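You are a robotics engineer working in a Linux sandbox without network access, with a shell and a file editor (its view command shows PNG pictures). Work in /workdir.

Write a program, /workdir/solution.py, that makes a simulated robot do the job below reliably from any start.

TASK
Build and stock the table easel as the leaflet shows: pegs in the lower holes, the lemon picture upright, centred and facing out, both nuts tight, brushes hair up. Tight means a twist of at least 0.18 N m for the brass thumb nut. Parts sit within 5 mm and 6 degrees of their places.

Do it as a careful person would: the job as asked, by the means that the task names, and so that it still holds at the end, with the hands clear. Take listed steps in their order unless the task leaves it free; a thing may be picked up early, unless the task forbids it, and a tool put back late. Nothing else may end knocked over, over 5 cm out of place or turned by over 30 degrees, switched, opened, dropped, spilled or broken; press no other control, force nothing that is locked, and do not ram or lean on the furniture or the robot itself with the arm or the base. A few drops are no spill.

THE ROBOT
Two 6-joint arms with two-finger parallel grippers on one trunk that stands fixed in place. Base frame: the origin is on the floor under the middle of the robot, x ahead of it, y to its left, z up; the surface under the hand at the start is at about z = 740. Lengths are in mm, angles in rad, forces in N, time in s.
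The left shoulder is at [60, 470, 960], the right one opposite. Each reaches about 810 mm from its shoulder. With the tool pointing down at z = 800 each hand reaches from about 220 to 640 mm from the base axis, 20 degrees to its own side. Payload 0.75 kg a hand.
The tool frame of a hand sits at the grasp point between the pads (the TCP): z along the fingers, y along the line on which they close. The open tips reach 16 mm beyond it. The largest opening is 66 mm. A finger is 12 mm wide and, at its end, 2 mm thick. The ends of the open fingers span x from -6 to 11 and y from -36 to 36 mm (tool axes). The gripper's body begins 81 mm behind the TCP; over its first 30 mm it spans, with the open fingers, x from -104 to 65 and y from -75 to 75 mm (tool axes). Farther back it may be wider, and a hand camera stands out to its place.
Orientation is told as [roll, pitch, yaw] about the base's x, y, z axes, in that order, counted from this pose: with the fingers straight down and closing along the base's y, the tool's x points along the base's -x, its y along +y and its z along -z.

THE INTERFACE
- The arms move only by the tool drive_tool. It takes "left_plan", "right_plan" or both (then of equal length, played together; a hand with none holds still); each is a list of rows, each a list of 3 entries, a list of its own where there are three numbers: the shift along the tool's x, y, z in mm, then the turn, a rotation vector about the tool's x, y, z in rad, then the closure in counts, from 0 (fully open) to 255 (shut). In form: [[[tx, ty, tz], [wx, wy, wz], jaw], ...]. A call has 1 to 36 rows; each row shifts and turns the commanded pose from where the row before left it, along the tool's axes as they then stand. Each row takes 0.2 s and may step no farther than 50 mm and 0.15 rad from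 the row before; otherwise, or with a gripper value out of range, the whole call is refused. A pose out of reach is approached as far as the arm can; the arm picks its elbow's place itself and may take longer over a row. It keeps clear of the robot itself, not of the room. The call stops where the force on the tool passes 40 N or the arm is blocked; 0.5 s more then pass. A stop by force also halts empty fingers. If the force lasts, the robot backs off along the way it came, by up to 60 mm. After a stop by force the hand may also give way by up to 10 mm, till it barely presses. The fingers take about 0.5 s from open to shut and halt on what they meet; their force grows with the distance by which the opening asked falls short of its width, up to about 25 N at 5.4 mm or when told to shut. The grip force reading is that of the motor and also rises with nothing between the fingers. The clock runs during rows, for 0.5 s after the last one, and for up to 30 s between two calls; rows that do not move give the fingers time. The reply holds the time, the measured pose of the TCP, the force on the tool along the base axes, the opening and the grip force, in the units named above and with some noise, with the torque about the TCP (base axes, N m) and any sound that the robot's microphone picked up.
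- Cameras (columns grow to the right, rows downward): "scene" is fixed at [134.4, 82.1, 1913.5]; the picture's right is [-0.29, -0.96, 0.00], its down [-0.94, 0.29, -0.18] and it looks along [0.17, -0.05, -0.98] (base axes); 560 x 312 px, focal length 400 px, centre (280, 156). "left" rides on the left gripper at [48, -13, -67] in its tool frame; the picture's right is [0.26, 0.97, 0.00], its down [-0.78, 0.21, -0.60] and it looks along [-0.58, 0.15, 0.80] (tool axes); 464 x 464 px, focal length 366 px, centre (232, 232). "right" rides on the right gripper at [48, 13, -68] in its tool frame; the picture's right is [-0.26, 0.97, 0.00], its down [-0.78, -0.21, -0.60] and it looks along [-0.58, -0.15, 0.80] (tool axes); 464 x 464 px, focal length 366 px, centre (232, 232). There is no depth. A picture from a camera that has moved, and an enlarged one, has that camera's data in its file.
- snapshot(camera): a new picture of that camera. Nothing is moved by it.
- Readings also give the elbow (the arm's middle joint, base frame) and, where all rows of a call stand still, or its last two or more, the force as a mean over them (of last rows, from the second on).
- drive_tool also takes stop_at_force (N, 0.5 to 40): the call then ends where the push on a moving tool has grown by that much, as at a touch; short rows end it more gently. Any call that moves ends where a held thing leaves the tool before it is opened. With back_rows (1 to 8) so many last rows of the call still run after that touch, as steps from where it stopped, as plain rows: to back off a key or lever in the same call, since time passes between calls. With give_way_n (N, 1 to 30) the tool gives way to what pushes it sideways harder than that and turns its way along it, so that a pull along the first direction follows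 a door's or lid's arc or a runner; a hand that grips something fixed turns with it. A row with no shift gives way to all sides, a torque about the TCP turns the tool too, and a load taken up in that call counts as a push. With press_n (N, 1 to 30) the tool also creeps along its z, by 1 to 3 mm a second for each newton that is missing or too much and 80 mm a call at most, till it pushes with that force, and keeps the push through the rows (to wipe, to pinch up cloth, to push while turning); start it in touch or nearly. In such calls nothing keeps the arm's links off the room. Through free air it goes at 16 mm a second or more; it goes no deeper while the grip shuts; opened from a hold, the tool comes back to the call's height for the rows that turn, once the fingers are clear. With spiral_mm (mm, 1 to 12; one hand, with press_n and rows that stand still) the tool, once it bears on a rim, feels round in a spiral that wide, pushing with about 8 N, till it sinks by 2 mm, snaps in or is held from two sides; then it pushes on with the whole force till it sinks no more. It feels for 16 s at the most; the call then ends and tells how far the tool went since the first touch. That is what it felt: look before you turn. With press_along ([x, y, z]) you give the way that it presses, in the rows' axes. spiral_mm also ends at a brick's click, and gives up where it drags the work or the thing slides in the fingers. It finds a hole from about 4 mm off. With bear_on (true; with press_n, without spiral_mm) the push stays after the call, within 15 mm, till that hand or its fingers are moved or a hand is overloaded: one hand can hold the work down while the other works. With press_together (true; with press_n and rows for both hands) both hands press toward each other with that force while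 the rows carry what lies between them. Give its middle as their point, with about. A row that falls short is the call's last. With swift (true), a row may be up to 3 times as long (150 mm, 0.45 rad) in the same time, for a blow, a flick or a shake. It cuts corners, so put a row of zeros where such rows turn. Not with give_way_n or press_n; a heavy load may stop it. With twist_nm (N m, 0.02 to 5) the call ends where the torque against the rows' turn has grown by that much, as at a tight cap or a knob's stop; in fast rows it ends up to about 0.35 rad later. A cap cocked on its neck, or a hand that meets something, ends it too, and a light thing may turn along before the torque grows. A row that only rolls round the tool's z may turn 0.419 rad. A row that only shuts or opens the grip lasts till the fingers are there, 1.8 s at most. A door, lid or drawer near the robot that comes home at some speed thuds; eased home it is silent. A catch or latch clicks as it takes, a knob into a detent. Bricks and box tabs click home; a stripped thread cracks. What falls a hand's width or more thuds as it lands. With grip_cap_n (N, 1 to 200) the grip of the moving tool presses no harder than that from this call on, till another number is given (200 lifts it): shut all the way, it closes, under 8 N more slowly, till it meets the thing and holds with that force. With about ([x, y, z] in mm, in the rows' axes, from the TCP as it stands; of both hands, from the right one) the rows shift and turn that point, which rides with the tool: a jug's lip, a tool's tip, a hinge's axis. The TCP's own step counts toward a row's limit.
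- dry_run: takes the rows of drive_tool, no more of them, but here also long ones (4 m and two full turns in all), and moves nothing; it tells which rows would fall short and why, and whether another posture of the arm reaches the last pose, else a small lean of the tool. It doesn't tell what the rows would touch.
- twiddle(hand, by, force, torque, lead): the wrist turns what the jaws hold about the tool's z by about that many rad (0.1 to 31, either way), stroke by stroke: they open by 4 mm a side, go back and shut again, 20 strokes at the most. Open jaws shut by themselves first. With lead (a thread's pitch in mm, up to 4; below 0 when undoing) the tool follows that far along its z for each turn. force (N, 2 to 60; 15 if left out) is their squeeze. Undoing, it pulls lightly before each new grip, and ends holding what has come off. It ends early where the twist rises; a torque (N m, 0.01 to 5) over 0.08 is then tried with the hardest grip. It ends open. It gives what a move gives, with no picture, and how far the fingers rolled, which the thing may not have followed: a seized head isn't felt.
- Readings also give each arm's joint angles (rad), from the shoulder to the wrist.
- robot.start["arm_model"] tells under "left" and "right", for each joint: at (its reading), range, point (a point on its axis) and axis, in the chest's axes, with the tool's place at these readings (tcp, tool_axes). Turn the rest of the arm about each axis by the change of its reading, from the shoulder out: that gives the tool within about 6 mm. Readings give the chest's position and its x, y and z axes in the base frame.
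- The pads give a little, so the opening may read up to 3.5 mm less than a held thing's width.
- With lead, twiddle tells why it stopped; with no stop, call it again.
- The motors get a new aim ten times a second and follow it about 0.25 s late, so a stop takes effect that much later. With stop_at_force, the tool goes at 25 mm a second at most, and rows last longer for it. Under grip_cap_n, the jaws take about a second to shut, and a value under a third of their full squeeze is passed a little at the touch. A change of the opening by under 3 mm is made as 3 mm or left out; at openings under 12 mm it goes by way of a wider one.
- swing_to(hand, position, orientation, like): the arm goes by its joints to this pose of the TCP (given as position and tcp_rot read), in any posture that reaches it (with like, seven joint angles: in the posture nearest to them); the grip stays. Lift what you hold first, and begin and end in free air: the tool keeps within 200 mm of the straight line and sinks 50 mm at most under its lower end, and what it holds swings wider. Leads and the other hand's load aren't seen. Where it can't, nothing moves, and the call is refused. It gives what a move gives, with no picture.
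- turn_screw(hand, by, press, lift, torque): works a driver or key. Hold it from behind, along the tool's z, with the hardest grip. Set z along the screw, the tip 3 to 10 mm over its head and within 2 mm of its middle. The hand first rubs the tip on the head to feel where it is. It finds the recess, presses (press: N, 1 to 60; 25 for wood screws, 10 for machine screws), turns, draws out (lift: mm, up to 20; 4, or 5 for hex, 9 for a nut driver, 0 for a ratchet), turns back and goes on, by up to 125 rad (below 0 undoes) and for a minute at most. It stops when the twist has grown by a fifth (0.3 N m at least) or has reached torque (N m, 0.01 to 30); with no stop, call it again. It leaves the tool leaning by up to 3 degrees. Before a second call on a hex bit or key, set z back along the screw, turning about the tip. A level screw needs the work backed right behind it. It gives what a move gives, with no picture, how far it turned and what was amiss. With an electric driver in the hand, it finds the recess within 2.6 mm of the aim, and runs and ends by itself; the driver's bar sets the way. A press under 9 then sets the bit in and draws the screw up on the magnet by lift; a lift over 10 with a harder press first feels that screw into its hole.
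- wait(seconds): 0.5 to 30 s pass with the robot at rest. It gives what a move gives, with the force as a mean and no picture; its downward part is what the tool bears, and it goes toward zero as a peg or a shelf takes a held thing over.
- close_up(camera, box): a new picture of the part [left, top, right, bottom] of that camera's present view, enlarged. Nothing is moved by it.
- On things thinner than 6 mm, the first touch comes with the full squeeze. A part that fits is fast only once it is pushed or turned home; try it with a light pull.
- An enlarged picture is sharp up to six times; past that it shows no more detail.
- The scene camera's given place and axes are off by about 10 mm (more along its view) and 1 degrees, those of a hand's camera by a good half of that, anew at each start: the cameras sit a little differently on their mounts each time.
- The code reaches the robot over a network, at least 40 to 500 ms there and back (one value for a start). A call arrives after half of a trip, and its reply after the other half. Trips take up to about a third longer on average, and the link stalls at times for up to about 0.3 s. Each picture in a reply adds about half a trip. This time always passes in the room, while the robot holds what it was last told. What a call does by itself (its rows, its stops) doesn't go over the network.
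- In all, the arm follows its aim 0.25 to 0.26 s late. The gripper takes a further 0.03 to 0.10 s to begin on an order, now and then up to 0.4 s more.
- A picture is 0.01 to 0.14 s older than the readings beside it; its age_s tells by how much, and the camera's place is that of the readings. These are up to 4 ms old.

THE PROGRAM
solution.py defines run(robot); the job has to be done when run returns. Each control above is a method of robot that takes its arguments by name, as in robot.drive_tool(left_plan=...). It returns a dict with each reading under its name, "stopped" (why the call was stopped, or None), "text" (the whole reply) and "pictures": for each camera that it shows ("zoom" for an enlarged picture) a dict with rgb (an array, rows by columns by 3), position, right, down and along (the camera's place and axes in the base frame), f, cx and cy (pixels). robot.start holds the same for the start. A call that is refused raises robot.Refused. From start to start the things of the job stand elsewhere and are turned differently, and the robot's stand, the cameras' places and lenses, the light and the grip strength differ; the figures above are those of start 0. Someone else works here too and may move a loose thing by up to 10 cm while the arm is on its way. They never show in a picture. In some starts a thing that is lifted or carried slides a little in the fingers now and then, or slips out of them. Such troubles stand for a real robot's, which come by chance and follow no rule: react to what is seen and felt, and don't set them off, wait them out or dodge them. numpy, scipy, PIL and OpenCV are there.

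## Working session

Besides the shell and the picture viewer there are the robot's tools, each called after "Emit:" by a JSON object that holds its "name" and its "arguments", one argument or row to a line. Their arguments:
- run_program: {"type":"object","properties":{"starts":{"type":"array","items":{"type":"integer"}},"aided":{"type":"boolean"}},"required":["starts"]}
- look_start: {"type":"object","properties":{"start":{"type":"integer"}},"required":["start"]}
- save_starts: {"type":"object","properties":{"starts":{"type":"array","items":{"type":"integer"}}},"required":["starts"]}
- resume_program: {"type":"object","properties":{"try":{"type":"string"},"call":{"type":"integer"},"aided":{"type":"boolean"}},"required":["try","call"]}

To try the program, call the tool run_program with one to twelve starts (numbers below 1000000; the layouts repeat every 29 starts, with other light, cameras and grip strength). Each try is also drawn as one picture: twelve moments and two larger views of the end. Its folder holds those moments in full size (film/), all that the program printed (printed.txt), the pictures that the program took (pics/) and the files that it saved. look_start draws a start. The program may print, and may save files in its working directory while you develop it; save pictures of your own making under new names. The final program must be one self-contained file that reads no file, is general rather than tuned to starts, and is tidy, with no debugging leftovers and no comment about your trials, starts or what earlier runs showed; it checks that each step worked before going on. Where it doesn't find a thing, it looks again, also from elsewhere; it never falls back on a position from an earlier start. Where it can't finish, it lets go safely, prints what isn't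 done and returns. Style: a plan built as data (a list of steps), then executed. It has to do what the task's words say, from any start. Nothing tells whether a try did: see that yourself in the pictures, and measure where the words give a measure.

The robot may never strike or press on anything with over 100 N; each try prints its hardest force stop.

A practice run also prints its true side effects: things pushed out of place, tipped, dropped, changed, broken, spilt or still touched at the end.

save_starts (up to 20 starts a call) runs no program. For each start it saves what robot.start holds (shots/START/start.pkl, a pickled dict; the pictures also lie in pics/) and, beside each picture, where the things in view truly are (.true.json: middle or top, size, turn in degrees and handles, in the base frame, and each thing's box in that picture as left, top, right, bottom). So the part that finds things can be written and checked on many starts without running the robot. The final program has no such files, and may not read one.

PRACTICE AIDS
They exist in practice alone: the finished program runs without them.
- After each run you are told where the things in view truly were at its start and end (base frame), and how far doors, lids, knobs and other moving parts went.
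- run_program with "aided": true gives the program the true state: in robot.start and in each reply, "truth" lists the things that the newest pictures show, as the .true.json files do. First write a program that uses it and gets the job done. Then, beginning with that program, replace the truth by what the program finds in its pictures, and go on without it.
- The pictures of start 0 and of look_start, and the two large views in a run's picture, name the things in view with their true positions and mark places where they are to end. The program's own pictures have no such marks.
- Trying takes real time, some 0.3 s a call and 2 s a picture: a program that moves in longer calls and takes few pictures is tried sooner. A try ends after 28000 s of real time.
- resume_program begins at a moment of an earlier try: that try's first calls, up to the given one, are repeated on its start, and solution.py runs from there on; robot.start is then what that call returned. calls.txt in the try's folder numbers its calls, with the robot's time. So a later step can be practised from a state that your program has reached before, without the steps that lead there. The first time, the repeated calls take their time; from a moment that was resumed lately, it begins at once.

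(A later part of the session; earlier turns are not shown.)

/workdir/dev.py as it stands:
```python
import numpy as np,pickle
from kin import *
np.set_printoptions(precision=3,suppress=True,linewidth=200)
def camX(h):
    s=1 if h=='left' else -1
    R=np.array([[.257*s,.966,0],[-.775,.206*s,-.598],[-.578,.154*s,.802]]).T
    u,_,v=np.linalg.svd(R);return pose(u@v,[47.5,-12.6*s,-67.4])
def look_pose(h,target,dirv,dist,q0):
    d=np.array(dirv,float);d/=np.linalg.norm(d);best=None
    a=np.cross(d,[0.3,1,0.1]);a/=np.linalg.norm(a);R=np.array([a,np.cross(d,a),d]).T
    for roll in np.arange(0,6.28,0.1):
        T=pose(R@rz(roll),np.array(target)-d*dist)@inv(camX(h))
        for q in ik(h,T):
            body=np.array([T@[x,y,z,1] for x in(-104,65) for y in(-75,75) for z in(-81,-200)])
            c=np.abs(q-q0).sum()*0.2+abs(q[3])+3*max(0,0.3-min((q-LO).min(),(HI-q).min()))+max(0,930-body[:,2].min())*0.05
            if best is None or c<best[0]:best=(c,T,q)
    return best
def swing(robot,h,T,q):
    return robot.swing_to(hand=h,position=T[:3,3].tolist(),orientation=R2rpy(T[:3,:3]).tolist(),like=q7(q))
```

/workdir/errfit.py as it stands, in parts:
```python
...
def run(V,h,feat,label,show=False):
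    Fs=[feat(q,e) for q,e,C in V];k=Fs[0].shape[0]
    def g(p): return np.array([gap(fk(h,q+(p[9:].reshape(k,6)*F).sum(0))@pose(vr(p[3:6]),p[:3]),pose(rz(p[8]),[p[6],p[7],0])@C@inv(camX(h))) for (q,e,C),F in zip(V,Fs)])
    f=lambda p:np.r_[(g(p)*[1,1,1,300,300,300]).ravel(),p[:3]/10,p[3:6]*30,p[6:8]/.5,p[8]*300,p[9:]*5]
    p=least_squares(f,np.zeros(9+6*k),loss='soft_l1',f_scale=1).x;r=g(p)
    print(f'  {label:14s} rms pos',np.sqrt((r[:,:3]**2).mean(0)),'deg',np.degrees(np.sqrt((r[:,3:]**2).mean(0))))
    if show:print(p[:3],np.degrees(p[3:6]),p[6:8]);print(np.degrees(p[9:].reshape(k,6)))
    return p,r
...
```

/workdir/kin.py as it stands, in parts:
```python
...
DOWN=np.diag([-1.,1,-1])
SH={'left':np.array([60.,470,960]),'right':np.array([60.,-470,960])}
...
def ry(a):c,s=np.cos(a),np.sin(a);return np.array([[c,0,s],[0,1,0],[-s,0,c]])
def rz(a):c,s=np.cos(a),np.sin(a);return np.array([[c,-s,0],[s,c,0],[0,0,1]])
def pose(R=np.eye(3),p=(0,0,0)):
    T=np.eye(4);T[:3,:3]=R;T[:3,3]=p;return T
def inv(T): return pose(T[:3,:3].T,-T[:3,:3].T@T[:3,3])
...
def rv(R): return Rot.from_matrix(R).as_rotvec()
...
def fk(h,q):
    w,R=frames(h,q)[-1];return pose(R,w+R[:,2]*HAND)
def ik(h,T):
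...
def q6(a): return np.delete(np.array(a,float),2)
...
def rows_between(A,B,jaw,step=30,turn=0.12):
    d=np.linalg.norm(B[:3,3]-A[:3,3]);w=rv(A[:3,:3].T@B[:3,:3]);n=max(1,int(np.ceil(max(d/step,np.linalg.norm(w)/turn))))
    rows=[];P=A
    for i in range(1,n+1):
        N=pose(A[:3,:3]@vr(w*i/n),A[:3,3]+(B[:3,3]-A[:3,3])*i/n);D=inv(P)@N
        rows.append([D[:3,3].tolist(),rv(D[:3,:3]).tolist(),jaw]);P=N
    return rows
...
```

View /workdir/runs/009_start0/pics/000_scene.png

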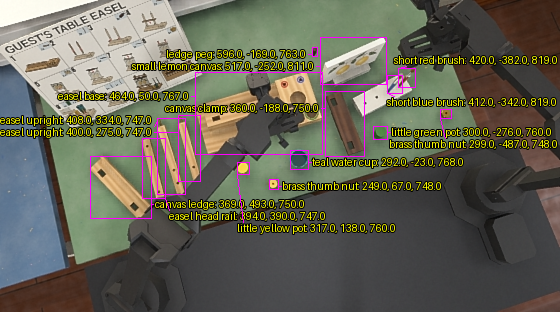

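View /workdir/runs/009_start0/pics/000_left.png

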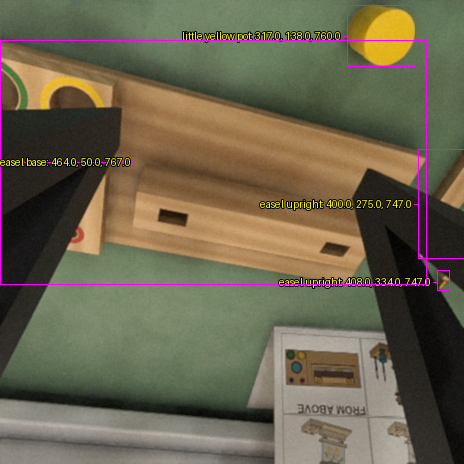

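```bash
cd /workdir; python3 -c "
import json,glob
for f in sorted(glob.glob('shots/0/pics/*.true.json'))[:3]:
    print(f)
    d=json.load(open(f))
    for t in (d if isinstance(d,list) else d.get('things',d)): print(t)
" | cut -c1-260; ls runs/005_start0 runs/005_start0/pics | head -70
```

```text
shots/0/pics/000_left.true.json
{'name': 'easel upright', 'centre': [400.0, 275.0, 747.0], 'size': [22.0, 14.0, 261.0], 'yaw': -90.0, 'tilt': 90, 'foot_top_z': [740.0, 754.0], 'box': [418, 149, 464, 258]}
{'name': 'ledge peg', 'centre': [596.0, -169.0, 763.0], 'size': [14.0, 14.0, 46.0], 'yaw': 23.0, 'tilt': 0, 'foot_top_z': [740.0, 786.0]}
{'name': 'easel upright', 'centre': [408.0, 334.0, 747.0], 'size': [22.0, 14.0, 261.0], 'yaw': -88.0, 'tilt': 90, 'foot_top_z': [740.0, 754.0], 'box': [437, 270, 449, 290]}
{'name': 'ledge peg', 'centre': [471.0, -458.0, 763.0], 'size': [14.0, 14.0, 46.0], 'yaw': -23.0, 'tilt': 0, 'foot_top_z': [740.0, 786.0]}
{'name': 'canvas ledge', 'centre': [369.0, 493.0, 750.0], 'size': [210.0, 52.0, 21.0], 'yaw': 29.0, 'tilt': 0, 'foot_top_z': [740.0, 761.0]}
{'name': 'small lemon canvas', 'centre': [517.0, -252.0, 811.0], 'size': [180.0, 16.0, 130.0], 'yaw': -82.0, 'tilt': 0, 'foot_top_z': [746.0, 876.0]}
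{'name': 'canvas clamp', 'centre': [360.0, -188.0, 750.0], 'size': [190.0, 49.0, 20.0], 'yaw': 2.0, 'tilt': 0, 'foot_top_z': [740.0, 760.0]}
{'name': 'easel head rail', 'centre': [394.0, 390.0, 747.0], 'size': [184.0, 24.0, 14.0], 'yaw': 0.0, 'tilt': 0, 'foot_top_z': [740.0, 754.0]}
{'name': 'teal water cup', 'centre': [292.0, -23.0, 768.0], 'size': [51.0, 50.0, 56.0], 'yaw': 88.0, 'tilt': 0, 'foot_top_z': [740.0, 796.0]}
{'name': 'little yellow pot', 'centre': [317.0, 138.0, 760.0], 'size': [32.0, 32.0, 40.0], 'yaw': 114.0, 'tilt': 0, 'foot_top_z': [740.0, 780.0], 'box': [347, 5, 415, 66]}
{'name': 'little green pot', 'centre': [300.0, -276.0, 760.0], 'size': [32.0, 32.0, 40.0], 'yaw': 164.0, 'tilt': 0, 'foot_top_z': [740.0, 780.0]}
{'name': 'short red brush', 'centre': [420.0, -382.0, 819.0], 'size': [12.0, 12.0, 150.0], 'yaw': -79.0, 'tilt': 0, 'foot_top_z': [744.0, 894.0]}
{'name': 'short blue brush', 'centre': [412.0, -342.0, 819.0], 'size': [12.0, 12.0, 150.0], 'yaw': -79.0, 'tilt': 0, 'foot_top_z': [744.0, 894.0]}
{'name': 'brass thumb nut', 'centre': [249.0, 67.0, 748.0], 'size': [26.0, 26.0, 16.0], 'yaw': -99.0, 'tilt': 0, 'foot_top_z': [740.0, 756.0]}
{'name': 'brass thumb nut', 'centre': [299.0, -487.0, 748.0], 'size': [26.0, 26.0, 16.0], 'yaw': -147.0, 'tilt': 0, 'foot_top_z': [740.0, 756.0]}
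{'name': 'easel base', 'centre': [464.0, 50.0, 767.0], 'size': [350.0, 150.0, 55.0], 'yaw': -90.0, 'tilt': 0, 'foot_top_z': [740.0, 794.0], 'box': [0, 40, 426, 284]}
shots/0/pics/000_right.true.json
{'name': 'easel upright', 'centre': [400.0, 275.0, 747.0], 'size': [22.0, 14.0, 261.0], 'yaw': -90.0, 'tilt': 90, 'foot_top_z': [740.0, 754.0]}
{'name': 'ledge peg', 'centre': [596.0, -169.0, 763.0], 'size': [14.0, 14.0, 46.0], 'yaw': 23.0, 'tilt': 0, 'foot_top_z': [740.0, 786.0]}
{'name': 'easel upright', 'centre': [408.0, 334.0, 747.0], 'size': [22.0, 14.0, 261.0], 'yaw': -88.0, 'tilt': 90, 'foot_top_z': [740.0, 754.0]}
{'name': 'ledge peg', 'centre': [471.0, -458.0, 763.0], 'size': [14.0, 14.0, 46.0], 'yaw': -23.0, 'tilt': 0, 'foot_top_z': [740.0, 786.0], 'box': [126, 135, 146, 162]}
{'name': 'canvas ledge', 'centre': [369.0, 493.0, 750.0], 'size': [210.0, 52.0, 21.0], 'yaw': 29.0, 'tilt': 0, 'foot_top_z': [740.0, 761.0]}
{'name': 'small lemon canvas', 'centre': [517.0, -252.0, 811.0], 'size': [180.0, 16.0, 130.0], 'yaw': -82.0, 'tilt': 0, 'foot_top_z': [746.0, 876.0], 'box': [255, 102, 464, 241]}
{'name': 'canvas clamp', 'centre': [360.0, -188.0, 750.0], 'size': [190.0, 49.0, 20.0], 'yaw': 2.0, 'tilt': 0, 'foot_top_z': [740.0, 760.0], 'box': [374, 0, 442, 73]}
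{'name': 'easel head rail', 'centre': [394.0, 390.0, 747.0], 'size': [184.0, 24.0, 14.0], 'yaw': 0.0, 'tilt': 0, 'foot_top_z': [740.0, 754.0]}
{'name': 'teal water cup', 'centre': [292.0, -23.0, 768.0], 'size': [51.0, 50.0, 56.0], 'yaw': 88.0, 'tilt': 0, 'foot_top_z': [740.0, 796.0]}
{'name': 'little yellow pot', 'centre': [317.0, 138.0, 760.0], 'size': [32.0, 32.0, 40.0], 'yaw': 114.0, 'tilt': 0, 'foot_top_z': [740.0, 780.0]}
{'name': 'little green pot', 'centre': [300.0, -276.0, 760.0], 'size': [32.0, 32.0, 40.0], 'yaw': 164.0, 'tilt': 0, 'foot_top_z': [740.0, 780.0]}
{'name': 'short red brush', 'centre': [420.0, -382.0, 819.0], 'size': [12.0, 12.0, 150.0], 'yaw': -79.0, 'tilt': 0, 'foot_top_z': [744.0, 894.0], 'box': [168, 73, 198, 134]}
{'name': 'short blue brush', 'centre': [412.0, -342.0, 819.0], 'size': [12.0, 12.0, 150.0], 'yaw': -79.0, 'tilt': 0, 'foot_top_z': [744.0, 894.0], 'box': [221, 54, 238, 110]}
{'name': 'brass thumb nut', 'centre': [249.0, 67.0, 748.0], 'size': [26.0, 26.0, 16.0], 'yaw': -99.0, 'tilt': 0, 'foot_top_z': [740.0, 756.0]}
{'name': 'brass thumb nut', 'centre': [299.0, -487.0, 748.0], 'size': [26.0, 26.0, 16.0], 'yaw': -147.0, 'tilt': 0, 'foot_top_z': [740.0, 756.0]}
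{'name': 'easel base', 'centre': [464.0, 50.0, 767.0], 'size': [350.0, 150.0, 55.0], 'yaw': -90.0, 'tilt': 0, 'foot_top_z': [740.0, 794.0], 'box': [459, 97, 464, 133]}
shots/0/pics/000_scene.true.json
{'name': 'easel upright', 'centre': [400.0, 275.0, 747.0], 'size': [22.0, 14.0, 261.0], 'yaw': -90.0, 'tilt': 90, 'foot_top_z': [740.0, 754.0], 'box': [178, 115, 200, 181]}
{'name': 'ledge peg', 'centre': [596.0, -169.0, 763.0], 'size': [14.0, 14.0, 46.0], 'yaw': 23.0, 'tilt': 0, 'foot_top_z': [740.0, 786.0], 'box': [312, 47, 317, 56]}
{'name': 'easel upright', 'centre': [408.0, 334.0, 747.0], 'size': [22.0, 14.0, 261.0], 'yaw': -88.0, 'tilt': 90, 'foot_top_z': [740.0, 754.0], 'box': [157, 118, 185, 194]}
{'name': 'ledge peg', 'centre': [471.0, -458.0, 763.0], 'size': [14.0, 14.0, 46.0], 'yaw': -23.0, 'tilt': 0, 'foot_top_z': [740.0, 786.0]}
{'name': 'canvas ledge', 'centre': [369.0, 493.0, 750.0], 'size': [210.0, 52.0, 21.0], 'yaw': 29.0, 'tilt': 0, 'foot_top_z': [740.0, 761.0], 'box': [90, 156, 151, 218]}
{'name': 'small lemon canvas', 'centre': [517.0, -252.0, 811.0], 'size': [180.0, 16.0, 130.0], 'yaw': -82.0, 'tilt': 0, 'foot_top_z': [746.0, 876.0], 'box': [320, 37, 386, 84]}
{'name': 'canvas clamp', 'centre': [360.0, -188.0, 750.0], 'size': [190.0, 49.0, 20.0], 'yaw': 2.0, 'tilt': 0, 'foot_top_z': [740.0, 760.0], 'box': [325, 91, 364, 156]}
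{'name': 'easel head rail', 'centre': [394.0, 390.0, 747.0], 'size': [184.0, 24.0, 14.0], 'yaw': 0.0, 'tilt': 0, 'foot_top_z': [740.0, 754.0], 'box': [142, 138, 165, 198]}
{'name': 'teal water cup', 'centre': [292.0, -23.0, 768.0], 'size': [51.0, 50.0, 56.0], 'yaw': 88.0, 'tilt': 0, 'foot_top_z': [740.0, 796.0], 'box': [290, 150, 308, 169]}
{'name': 'little yellow pot', 'centre': [317.0, 138.0, 760.0], 'size': [32.0, 32.0, 40.0], 'yaw': 114.0, 'tilt': 0, 'foot_top_z': [740.0, 780.0], 'box': [237, 162, 249, 174]}
{'name': 'little green pot', 'centre': [300.0, -276.0, 760.0], 'size': [32.0, 32.0, 40.0], 'yaw': 164.0, 'tilt': 0, 'foot_top_z': [740.0, 780.0], 'box': [373, 126, 387, 139]}
{'name': 'short red brush', 'centre': [420.0, -382.0, 819.0], 'size': [12.0, 12.0, 150.0], 'yaw': -79.0, 'tilt': 0, 'foot_top_z': [744.0, 894.0], 'box': [398, 68, 415, 87]}
{'name': 'short blue brush', 'centre': [412.0, -342.0, 819.0], 'size': [12.0, 12.0, 150.0], 'yaw': -79.0, 'tilt': 0, 'foot_top_z': [744.0, 894.0], 'box': [387, 75, 402, 93]}
{'name': 'brass thumb nut', 'centre': [249.0, 67.0, 748.0], 'size': [26.0, 26.0, 16.0], 'yaw': -99.0, 'tilt': 0, 'foot_top_z': [740.0, 756.0], 'box': [269, 179, 278, 189]}
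{'name': 'brass thumb nut', 'centre': [299.0, -487.0, 748.0], 'size': [26.0, 26.0, 16.0], 'yaw': -147.0, 'tilt': 0, 'foot_top_z': [740.0, 756.0], 'box': [440, 109, 451, 118]}
{'name': 'easel base', 'centre': [464.0, 50.0, 767.0], 'size': [350.0, 150.0, 55.0], 'yaw': -90.0, 'tilt': 0, 'foot_top_z': [740.0, 794.0], 'box': [195, 72, 322, 154]}
runs/005_start0:
calls.txt
film
film.png
geo0.pkl
pics
printed.txt
solution.py

runs/005_start0/pics:
000_left.json
000_left.png
000_right.json
000_right.png
000_scene.json
000_scene.png
004_zoom.json
004_zoom.png
005_zoom.json
005_zoom.png
006_zoom.json
006_zoom.png
007_zoom.json
007_zoom.png
008_zoom.json
008_zoom.png
012_left.json
012_left.png
013_zoom.json
013_zoom.png
016_left.json
016_left.png
018_zoom.json
018_zoom.png
022_left.json
022_left.png
024_zoom.json
024_zoom.png
029_left.json
029_left.png
030_zoom.json
030_zoom.png
035_left.json
035_left.png
036_zoom.json
036_zoom.png
041_left.json
041_left.png
042_zoom.json
042_zoom.png
047_left.json
047_left.png
048_zoom.json
048_zoom.png
053_left.json
053_left.png
054_zoom.json
054_zoom.png
059_left.json
059_left.png
060_zoom.json
060_zoom.png
065_left.json
065_left.png
066_zoom.json
066_zoom.png
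071_right.json
071_right.png
072_zoom.json
072_zoom.png
```

```bash
cd /workdir; export OMP_NUM_THREADS=1; cat > getcal.py <<'E'
from errfit import *
out={}
for rn,h in [('008_start1','left'),('008_start1','right'),('008_start4','left'),('008_start4','right')]:
    V=[(q,e,C) for r,hh,q,e,C,sc in data if r==rn and hh==h and sc>.7]
    if len(V)<5: print(rn,h,len(V));continue
    p,r=run(V,h,lambda q,e:np.array([np.ones(6)]),'offset',True);out[int(rn[-1]),h]=p
pickle.dump(out,open('offs.pkl','wb'))
E
python3 getcal.py; python3 -c "
import json
for t in json.load(open('shots/1/pics/000_scene.true.json')): print(t['name'],t['centre'],t['yaw'])"; python3 -c "
import pickle
s=pickle.load(open('shots/1/start.pkl','rb'));print(s.keys());p=s['pictures']['scene'];print({k:v for k,v in p.items() if k!='rgb'})"
```

```text
  offset         rms pos [0.61 0.91 0.69] deg [0.2  0.18 0.12]
[-1.97 -1.22 -0.49] [ 0.56 -0.32 -0.05] [ 0.08 -2.38]
[[-1.36 -0.4   0.45  5.22 -1.51  1.75]]
  offset         rms pos [0.39 0.57 0.65] deg [0.12 0.15 0.09]
[-0.81 -1.48  2.92] [-0.01 -0.13  0.06] [-0.19  0.24]
[[-0.48 -0.28  0.46 -0.51  0.92  2.34]]
  offset         rms pos [0.91 0.96 0.71] deg [0.21 0.2  0.15]
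[11.04 -0.94 -2.5 ] [ 0.16 -0.38  0.06] [-0.22 -0.63]
[[-1.42 -0.51  0.52  2.03  1.15 -2.05]]
  offset         rms pos [0.63 0.66 0.71] deg [0.11 0.14 0.08]
[-5.12 -0.4  -5.18] [ 0.22 -0.65  0.02] [-0.02  0.96]
[[ 0.41 -0.1  -0.14 -0.67 -0.01  0.75]]
dict_keys(['stopped', 'text', 'time', 'left_position', 'left_tcp_rot', 'left_force', 'left_wrist_torque', 'left_grip_width', 'left_grip_force', 'left_joint angles', 'left_elbow', 'right_position', 'right_tcp_rot', 'right_force', 'right_wrist_torque', 'right_grip_width', 'right_grip_force', 'right_joint angles', 'right_elbow', 'chest position', 'chest axes', 'pictures', 'arm_model'])
{'position': array([ 114. ,  305.7, 1869.4]), 'right': array([-0.3323, -0.9432,  0.    ]), 'down': array([-0.8802,  0.3101, -0.3593]), 'along': array([ 0.3388, -0.1194, -0.9332]), 'f': 329.6, 'cx': 280.0, 'cy': 156.0, 'age_s': 0.087}Traceback (most recent call last):
  File "<string>", line 3, in <module>
    for t in json.load(open('shots/1/pics/000_scene.true.json')): print(t['name'],t['centre'],t['yaw'])
                                                                        ~^^^^^^^^
TypeError: string indices must be integers, not 'str'
```

```bash
cd /workdir; cat > truth.py <<'E'
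import json
def things(s):
    d=json.load(open(f'/workdir/shots/{s}/pics/000_scene.true.json'))
    return d if isinstance(d,list) else d['things']
if __name__=='__main__':
    import sys
    for t in things(int(sys.argv[1])): print(t['name'],t['centre'],t['yaw'],end=' | ')
E
python3 truth.py 1
cat > solution.py <<'E'
import sys;sys.path.insert(0,'/workdir')
from dev import *
def run(robot):
    offs=pickle.load(open('/workdir/offs.pkl','rb'));off=offs[1,'left'][9:];h='left'
    qq=np.array([-0.9,-0.5,1.7,0,1.5,0])
    for hh in SH:swing(robot,hh,fk(hh,qq),qq)
    shots=[]
    def zoom(P,half=40):
        p=robot.start['pictures']['scene'];d=np.array(P)-p['position'];u=280+p['f']*(d@p['right'])/(d@p['along']);v=156+p['f']*(d@p['down'])/(d@p['along'])
        return robot.close_up(camera='scene',box=[int(u-half),int(v-half),int(u+half),int(v+half)])['pictures']['zoom']
    robot.drive_tool(left_plan=[[[0,0,0],[0,0,0],0]])
    sc=robot.start['pictures']['scene'];d=np.array([480,150,1130.])-sc['position'];d/=np.linalg.norm(d)
    z=np.array([.8,-.5,0]);z[2]=-(z@d)/d[2];z/=np.linalg.norm(z)
    for roll in (0,np.pi/2,np.pi-.2,-np.pi/2):
        T=pose(np.array([d,np.cross(z,d),z]).T@rz(roll),np.array([480,150,1130.])+z*80);qs=ik(h,T)
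        if not qs:print('no',roll);continue
        try:r=swing(robot,h,T,qs[0])
        except robot.Refused as e:print(e);continue
        shots.append((q6(r['left_joint angles']),zoom([480,150,1130.],62)))
    pickle.dump(shots,open('grip.pkl','wb'))
    def cmd(T): return ik(h,T)[0]-off
    R=rz(-.6)@ry(-.3)@DOWN
    q=cmd(pose(R,[485,200,900]));swing(robot,h,fk(h,q),q);C=fk(h,q)
    def go(T,n=None):
        nonlocal C
        N=fk(h,cmd(T));r=robot.drive_tool(left_plan=rows_between(C,N,255,15)+[[[0,0,0],[0,0,0],255]]*3);C=N
        A=fk(h,q6(r['left_joint angles'])+off);print(T[:3,3],A[:3,3].round(1),r['left_force'],r['stopped'],np.round((cmd(T)-q6(r['left_joint angles']))*1000).tolist());return r
    print('down onto plate')
    for zz in (820,790,784,780,776,772,768,764,760,756,770,795):go(pose(R,[485,200,zz]))
    print('push bar')
    for x in (490,494,498,502,506,510,515,520,525,530,540,500,480):go(pose(R,[x,200,795]))
    go(pose(R,[480,200,900]))
E
```

```text
easel upright [413.0, 322.0, 747.0] -92.0 | easel upright [441.0, 375.0, 747.0] -92.0 | ledge peg [703.0, -193.0, 763.0] 85.0 | canvas ledge [402.0, 607.0, 750.0] 156.0 | small lemon canvas [596.0, -269.0, 811.0] -87.0 | canvas clamp [330.0, 169.0, 750.0] -77.0 | easel head rail [374.0, 459.0, 747.0] 22.0 | teal water cup [348.0, -261.0, 768.0] 147.0 | little yellow pot [525.0, -116.0, 760.0] 75.0 | little green pot [384.0, -190.0, 760.0] -74.0 | short red brush [461.0, -309.0, 819.0] -104.0 | short blue brush [471.0, -270.0, 819.0] -104.0 | brass thumb nut [349.0, 37.0, 748.0] 49.0 | brass thumb nut [403.0, -38.0, 748.0] 117.0 | easel base [514.0, 100.0, 767.0] -90.0 | peg holder [476.0, -251.0, 752.0] -104.0 | 
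```

Emit:
{"name": "run_program", "arguments": {
  "starts": [1]
}}

```text
start 1: the program ran to its end; ended at 56 s after 34 calls; force stops 0; side effects: none; picture: runs/010_start1/film.png
truly, at the start (base frame, mm): easel upright middle [413.0, 322.0, 747.0], turned -92.0 degrees; easel upright middle [441.0, 375.0, 747.0], turned -92.0 degrees; ledge peg middle [703.0, -193.0, 763.0], turned 85.0 degrees; canvas ledge middle [402.0, 607.0, 750.0], turned 156.0 degrees; small lemon canvas middle [596.0, -269.0, 811.0], turned -87.0 degrees; canvas clamp middle [330.0, 169.0, 750.0], turned -77.0 degrees; easel head rail middle [374.0, 459.0, 747.0], turned 22.0 degrees; teal water cup middle [348.0, -261.0, 768.0], turned 147.0 degrees; little yellow pot middle [525.0, -116.0, 760.0], turned 75.0 degrees; little green pot middle [384.0, -190.0, 760.0], turned -74.0 degrees; short red brush middle [461.0, -309.0, 819.0], turned -104.0 degrees; short blue brush middle [471.0, -270.0, 819.0], turned -104.0 degrees; brass thumb nut middle [349.0, 37.0, 748.0], turned 49.0 degrees; brass thumb nut middle [403.0, -38.0, 748.0], turned 117.0 degrees; easel base middle [514.0, 100.0, 767.0], turned -90.0 degrees; peg holder middle [476.0, -251.0, 752.0], turned -104.0 degrees
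truly, at the end (base frame, mm): easel upright middle [413.0, 322.0, 747.0], turned -92.0 degrees; easel upright middle [441.0, 375.0, 747.0], turned -92.0 degrees; canvas ledge middle [402.0, 607.0, 750.0], turned 156.0 degrees; small lemon canvas middle [596.0, -269.0, 811.0], turned -87.0 degrees; canvas clamp middle [330.0, 169.0, 750.0], turned -77.0 degrees; easel head rail middle [374.0, 459.0, 747.0], turned 22.0 degrees; teal water cup middle [348.0, -261.0, 768.0], turned 147.0 degrees; little yellow pot middle [525.0, -116.0, 760.0], turned 75.0 degrees; little green pot middle [384.0, -190.0, 760.0], turned -74.0 degrees; short red brush middle [461.0, -309.0, 819.0], turned -104.0 degrees; short blue brush middle [471.0, -270.0, 819.0], turned -104.0 degrees; brass thumb nut middle [349.0, 37.0, 748.0], turned 49.0 degrees; brass thumb nut middle [403.0, -38.0, 748.0], turned 117.0 degrees; easel base middle [534.0, 97.0, 767.0], turned -96.0 degrees; leaflet middle [760.0, 369.0, 873.0], turned -103.0 degrees
 820.] [482.8 202.5 815.6] [0.3, -0.3, 1.4] None [0.0, -4.0, -8.0, 7.0, 1.0, -6.0]
[485. 200. 790.] [482.  202.3 787.1] [1.4, -0.2, 1.8] None [0.0, -1.0, -8.0, 2.0, -3.0, -5.0]
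[485. 200. 784.] [481.8 202.6 779.2] [-0.8, -0.8, 2.1] None [0.0, -5.0, -8.0, 4.0, -1.0, -6.0]
[485. 200. 780.] [481.9 202.6 776.1] [-0.3, -0.5, 1.6] None [0.0, -3.0, -7.0, 4.0, -3.0, -6.0]
[485. 200. 776.] [482.8 202.3 776.4] [-2.4, 2.2, 9.3] None [0.0, 5.0, -7.0, 6.0, -7.0, -7.0]
[485. 200. 772.] [483.6 201.8 775.8] [-4.8, 4.9, 14.0] None [0.0, 12.0, -7.0, 7.0, -9.0, -8.0]
[485. 200. 768.] [484.9 201.2 776.2] [-8.3, 6.0, 19.2] None [0.0, 21.0, -7.0, 9.0, -11.0, -9.0]
[485. 200. 764.] [486.3 200.3 775.8] [-10.2, 7.7, 24.3] None [0.0, 28.0, -7.0, 9.0, -9.0, -11.0]
[485. 200. 760.] [488.2 199.6 776.5] [-12.4, 8.5, 26.8] None [2.0, 36.0, -4.0, 3.0, -13.0, 3.0]
[485. 200. 756.] [488.7 199.3 775.8] [-14.3, 9.3, 31.4] None [2.0, 44.0, -5.0, 3.0, -17.0, 2.0]
[485. 200. 770.] [488.4 199.  775.6] [-3.0, 2.0, 11.6] None [2.0, 10.0, 1.0, -2.0, 5.0, 7.0]
[485. 200. 795.] [480.1 204.3 777.9] [3.5, -2.6, -3.3] None [2.0, -34.0, -0.0, -0.0, -3.0, 2.0]
push bar
[490. 200. 795.] [480.3 204.2 779.3] [-2.8, 1.4, -1.4] None [-4.0, -22.0, -16.0, 3.0, -3.0, -6.0]
[494. 200. 795.] [486.5 202.7 784.3] [-4.1, 3.0, 0.5] None [-3.0, -13.0, -14.0, 1.0, -1.0, -3.0]
[498. 200. 795.] [490.5 202.4 786.3] [-4.5, 3.8, 1.6] None [-4.0, -7.0, -17.0, 2.0, -0.0, -2.0]
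[502. 200. 795.] [493.9 201.8 785.9] [-5.1, 3.3, 2.0] None [-6.0, -8.0, -18.0, 2.0, 1.0, -3.0]
[506. 200. 795.] [495.  201.6 786.5] [-9.7, 4.2, 3.9] None [-8.0, -4.0, -22.0, -1.0, -8.0, -1.0]
[510. 200. 795.] [497.4 200.7 786.8] [-14.7, 7.4, 9.1] None [-10.0, -1.0, -23.0, -3.0, -11.0, -0.0]
[515. 200. 795.] [502.4 199.9 787.8] [-14.3, 6.5, 9.2] None [-11.0, 1.0, -25.0, -6.0, -9.0, 2.0]
[520. 200. 795.] [508.4 199.  787.7] [-11.7, 5.6, 7.5] None [-11.0, -2.0, -18.0, -6.0, -12.0, 3.0]
[525. 200. 795.] [512.1 198.3 788.2] [-14.4, 5.9, 8.9] None [-14.0, 1.0, -22.0, -2.0, -13.0, -1.0]
[530. 200. 795.] [516.3 197.  788.4] [-14.4, 5.3, 8.2] None [-16.0, 2.0, -23.0, -4.0, -11.0, 1.0]
[540. 200. 795.] [527.1 195.4 788.2] [-15.1, 6.4, 10.7] None [-17.0, -1.0, -18.0, -6.0, -12.0, 5.0]
[500. 200. 795.] [494.2 204.7 775.8] [6.0, -3.2, -3.0] None [1.0, -38.0, 3.0, 6.0, -9.0, -3.0]
[480. 200. 795.] [474.8 205.2 776.7] [2.5, -2.0, -2.6] None [3.0, -34.0, -6.0, -0.0, 5.0, 2.0]
[480. 200. 900.] [473.5 205.1 878.5] [0.7, -0.5, -2.8] None [3.0, -31.0, -19.0, -5.0, 1.0, 9.0]
```

```bash
cd /workdir; head -8 runs/010_start1/printed.txt; python3 -c "
import pickle,numpy as np
from PIL import Image
S=pickle.load(open('runs/010_start1/grip.pkl','rb'))
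print(len(S),[s[1]['rgb'].shape for s in S],[s[1]['f'] for s in S])
ims=[(255*(s[1]['rgb']/255.)**0.55).astype('uint8') for s in S]
while len(ims)<4: ims.append(ims[0]*0)
Image.fromarray(np.vstack([np.hstack(ims[:2]),np.hstack(ims[2:])])).save('v/a.png')"
```

```text
it found no way there; nothing moved
it found no way there; nothing moved
it found no way there; nothing moved
it found no way there; nothing moved
down onto plate
[485. 200. 820.] [482.8 202.5 815.6] [0.3, -0.3, 1.4] None [0.0, -4.0, -8.0, 7.0, 1.0, -6.0]
[485. 200. 790.] [482.  202.3 787.1] [1.4, -0.2, 1.8] None [0.0, -1.0, -8.0, 2.0, -3.0, -5.0]
[485. 200. 784.] [481.8 202.6 779.2] [-0.8, -0.8, 2.1] None [0.0, -5.0, -8.0, 4.0, -1.0, -6.0]
0 [] []Traceback (most recent call last):
  File "<string>", line 7, in <module>
    while len(ims)<4: ims.append(ims[0]*0)
                                 ~~~^^^
IndexError: list index out of range
```

View /workdir/v/a.png

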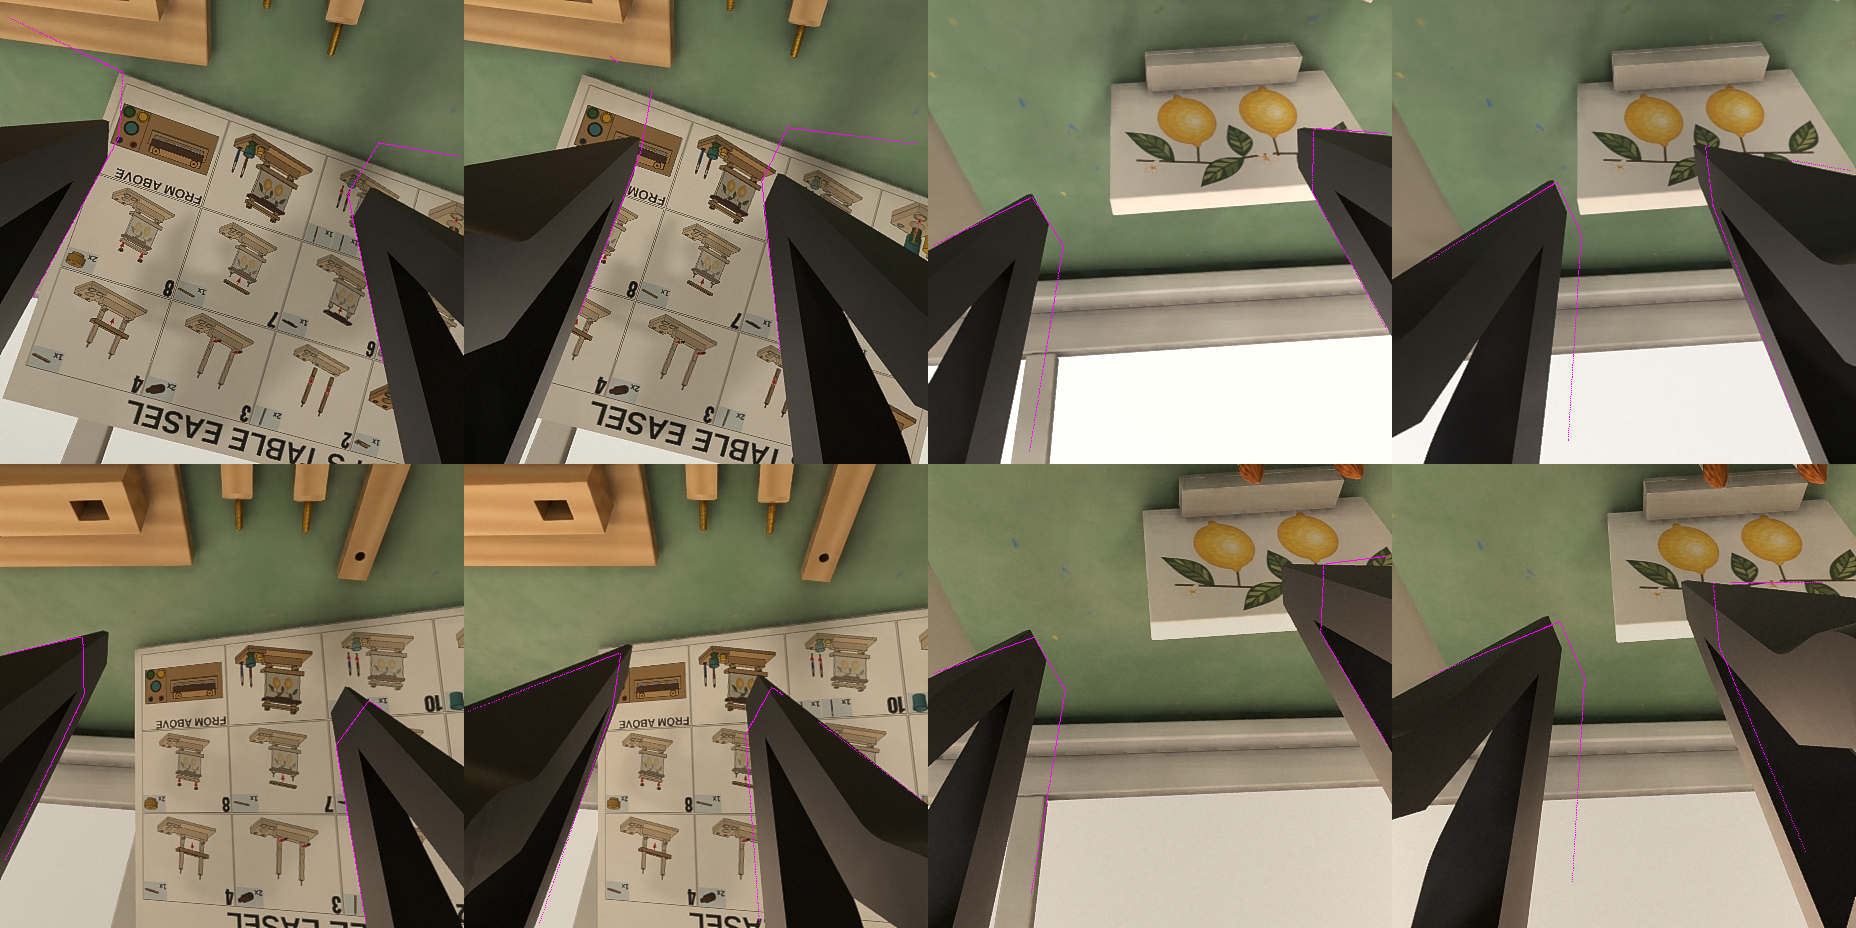

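```bash
cd /workdir
cat > solution.py <<'E'
import sys;sys.path.insert(0,'/workdir')
from dev import *
def run(robot):
    h='left';cmd={}
    qq=np.array([-0.9,-0.5,1.7,0,1.5,0])
    for hh in SH:swing(robot,hh,fk(hh,qq),qq);cmd[hh]=qq
    def go(h,q,jaw=0):
        n=1
        while True:
            Ts=[fk(h,cmd[h]+(q-cmd[h])*s) for s in np.linspace(0,1,n+1)];D=[inv(a)@b for a,b in zip(Ts,Ts[1:])]
            if all(np.linalg.norm(d[:3,3])<45 and np.linalg.norm(rv(d[:3,:3]))<.14 for d in D) and np.abs(q-cmd[h]).max()/n<.15:break
            n+=1
        rows=[[d[:3,3].tolist(),rv(d[:3,:3]).tolist(),jaw] for d in D]+[[[0,0,0],[0,0,0],jaw]]*2
        for i in range(0,len(rows),36):r=robot.drive_tool(**{h+'_plan':rows[i:i+36]})
        cmd[h]=q;print(n,r['time'],r['stopped'],np.round((q-q6(r[h+'_joint angles']))*1000).tolist());return r
    shots=[];p=robot.start['pictures']['scene']
    def zoom(P,half=40):
        d=np.array(P)-p['position'];u=280+p['f']*(d@p['right'])/(d@p['along']);v=156+p['f']*(d@p['down'])/(d@p['along'])
        return robot.close_up(camera='scene',box=[int(u-half),int(v-half),int(u+half),int(v+half)])['pictures']['zoom']
    P=np.array([400,230,1150.]);d=P-p['position'];d/=np.linalg.norm(d)
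    z=np.array([.1,-1,0]);z[2]=-(z@d)/d[2];z/=np.linalg.norm(z)
    for roll in (0,np.pi/4,np.pi/2,np.pi,-np.pi/2):
        T=pose(np.array([d,np.cross(z,d),z]).T@rz(roll),P+z*90);qs=ik(h,T)
        if not qs:print('no',roll);continue
        q=min(qs,key=lambda q:-q[4]);print(q);r=go(h,q);shots.append((q6(r['left_joint angles']),zoom(P,56)))
        if roll==0:print(r['text']);go(h,q,255);shots.append((q6(r['left_joint angles']),zoom(P,56)))
    pickle.dump(shots,open('grip.pkl','wb'))
    print('through the straight wrist')
    for q in ([0,-.3,1.6,.8,.6,0],[0,-.3,1.6,.8,-.6,0],[0,-.3,1.6,-.8,.6,1],[0,-.3,1.6,1.5,0.02,-1],[0,-.3,1.6,1.5,-.7,-1],[0,-.3,1.6,0,.7,0]):go(h,np.array(q))
    for k in range(3):
        q=cmd[h]+[0,0,0,0,0,0];r=swing(robot,h,fk(h,q),q);print('sync',r['time'],np.round((q-q6(r[h+'_joint angles']))*1000).tolist(),r['text'][:150])
    go(h,cmd[h]+.1);go(h,cmd[h]-.1)
E
```

```text
(no output)
```

Emit:
{"name": "run_program", "arguments": {
  "starts": [1]
}}

```text
start 1: the program ran to its end; ended at 64 s after 26 calls; force stops 0; side effects: none; picture: runs/011_start1/film.png
truly, at the start (base frame, mm): easel upright middle [413.0, 322.0, 747.0], turned -92.0 degrees; easel upright middle [441.0, 375.0, 747.0], turned -92.0 degrees; ledge peg middle [703.0, -193.0, 763.0], turned 85.0 degrees; canvas ledge middle [402.0, 607.0, 750.0], turned 156.0 degrees; small lemon canvas middle [596.0, -269.0, 811.0], turned -87.0 degrees; canvas clamp middle [330.0, 169.0, 750.0], turned -77.0 degrees; easel head rail middle [374.0, 459.0, 747.0], turned 22.0 degrees; teal water cup middle [348.0, -261.0, 768.0], turned 147.0 degrees; little yellow pot middle [525.0, -116.0, 760.0], turned 75.0 degrees; little green pot middle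 [384.0, -190.0, 760.0], turned -74.0 degrees; short red brush middle [461.0, -309.0, 819.0], turned -104.0 degrees; short blue brush middle [471.0, -270.0, 819.0], turned -104.0 degrees; brass thumb nut middle [349.0, 37.0, 748.0], turned 49.0 degrees; brass thumb nut middle [403.0, -38.0, 748.0], turned 117.0 degrees; easel base middle [514.0, 100.0, 767.0], turned -90.0 degrees; peg holder middle [476.0, -251.0, 752.0], turned -104.0 degrees
truly, at the end (base frame, mm): easel upright middle [413.0, 322.0, 747.0], turned -92.0 degrees; ledge peg middle [301.0, -13.0, 763.0], turned 6.0 degrees; easel upright middle [441.0, 375.0, 747.0], turned -92.0 degrees; canvas ledge middle [402.0, 607.0, 750.0], turned 156.0 degrees; small lemon canvas middle [596.0, -269.0, 811.0], turned -87.0 degrees; canvas clamp middle [330.0, 169.0, 750.0], turned -77.0 degrees; easel head rail middle [374.0, 459.0, 747.0], turned 22.0 degrees; teal water cup middle [348.0, -261.0, 768.0], turned 147.0 degrees; little yellow pot middle [525.0, -116.0, 760.0], turned 75.0 degrees; little green pot middle [384.0, -190.0, 760.0], turned -74.0 degrees; short red brush middle [461.0, -309.0, 819.0], turned -104.0 degrees; short blue brush middle [471.0, -270.0, 819.0], turned -104.0 degrees; brass thumb nut middle [349.0, 37.0, 748.0], turned 49.0 degrees; brass thumb nut middle [403.0, -38.0, 748.0], turned 117.0 degrees
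[ 0.381  0.069  1.917  1.915  1.201 -2.45 ]
31 13.4 None [6.0, -6.0, 4.0, 16.0, 2.0, -14.0]
time: 13.4
left_position: [411.4, 142.6, 1158.7]
left_tcp_rot: [1.929, -1.194, 2.909]
left_force: [0.5, 0.3, 2.4]
left_mean force: [0.44, 0.46, 1.96]
left_wrist_torque: [0.0, 0.01, -0.08]
left_grip_width: 66.0
left_grip_force: 0.0
left_joint angles: [0.375, 0.075, 0.0, 1.913, 1.899, 1.199, -2.436]
left_elbow: [136.2, 440.0, 1255.1]
right_position: [231.9, -684.8, 1175.0]
right_tcp_rot: [0.004, -0.421, -0.899]
right_force: [2.2, -1.0, 2.8]
right_mean force: [2.34, -1.35, 2.49]
right_wrist_torque: [0.03, 0.04, -0.06]
right_grip_width: 66.0
right_grip_force: 0.0
right_joint angles: [-0.899, -0.487, 0.0, 1.703, 0.003, 1.506, 0.0]
right_elbow: [5.0, -401.0, 1253.0]
left joints allow a turn about the tool's z of: [0.524, -5.411]
chest position: [-0.2, -0.0, 960.0]
chest axes: [[1.0, 0.0, 0.0], [0.0, 1.0, 0.0], [0.0, 0.0, 1.0]]
1 15.7 None [6.0, -8.0, 2.0, 11.0, 2.0, -3.0]
[0.381 0.069 1.917 1.915 1.201 3.048]
40 26.2 None [2.0, -10.0, -8.0, 7.0, 2.0, 11.0]
[0.381 0.069 1.917 1.915 1.201 2.263]
6 29.1 None [2.0, -10.0, -8.0, 7.0, 2.0, -2.0]
[0.381 0.069 1.917 1.915 1.201 0.692]
12 33.0 None [2.0, -11.0, -8.0, 6.0, 4.0, -3.0]
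[ 0.381  0.069  1.917  1.915  1.201 -0.879]
12 37.1 None [2.0, -11.0, -10.0, 6.0, 4.0, 4.0]
through the straight wrist
11 41.0 None [-3.0, -16.0, -23.0, 2.0, -7.0, 5.0]
9 44.0 None [-2.0, -10.0, -20.0, -10.0, -7.0, 14.0]
11 47.4 None [2.0, -10.0, -16.0, -15.0, 5.0, 9.0]
16 51.9 None [0.0, -10.0, -20.0, 238.0, 3.0, -232.0]
6 54.3 None [-7.0, -9.0, -18.0, 6.0, 16.0, -7.0]
12 56.5 None [-2.0, -7.0, -25.0, -911.0, 705.0, 670.0]
sync 58.5 [-3.0, -9.0, -14.0, -5.0, -7.0, 10.0] time: 58.5
left_position: [500.5, 468.1, 1249.7]
left_tcp_rot: [0.011, -1.111, -0.017]
left_force: [-2.8, -0.5, -3.3]
left_wrist_torque: [0.01, -0.07,
sync 59.6 [-3.0, -9.0, -14.0, -3.0, -7.0, 10.0] time: 59.6
left_position: [500.5, 468.3, 1249.9]
left_tcp_rot: [0.014, -1.112, -0.019]
left_force: [-3.0, 0.7, -3.3]
left_wrist_torque: [0.02, -0.06, 
sync 60.6 [-3.0, -9.0, -14.0, -3.0, -7.0, 10.0] time: 60.6
left_position: [500.5, 468.4, 1250.1]
left_tcp_rot: [0.014, -1.114, -0.019]
left_force: [-2.4, -0.2, -2.8]
left_wrist_torque: [0.05, -0.07,
3 62.5 None [2.0, -8.0, 4.0, 9.0, -8.0, 1.0]
3 64.3 None [-3.0, -16.0, -25.0, -2.0, -7.0, 3.0]
```

```bash
cd /workdir; python3 -c "
import pickle,numpy as np,cv2
from PIL import Image
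S=pickle.load(open('runs/011_start1/grip.pkl','rb'))
print(len(S),[s[1]['rgb'].shape for s in S],[s[1]['f'] for s in S])
ims=[cv2.resize((255*(s[1]['rgb']/255.)**0.55).astype('uint8'),(560,560)) for s in S]
Image.fromarray(np.vstack([np.hstack(ims[:3]),np.hstack(ims[3:6])])).save('v/a.png')"
```

```text
6 [(312, 560, 3), (312, 560, 3), (312, 560, 3), (312, 560, 3), (312, 560, 3), (312, 560, 3)] [918.3, 918.3, 918.3, 918.3, 918.3, 918.3]
```

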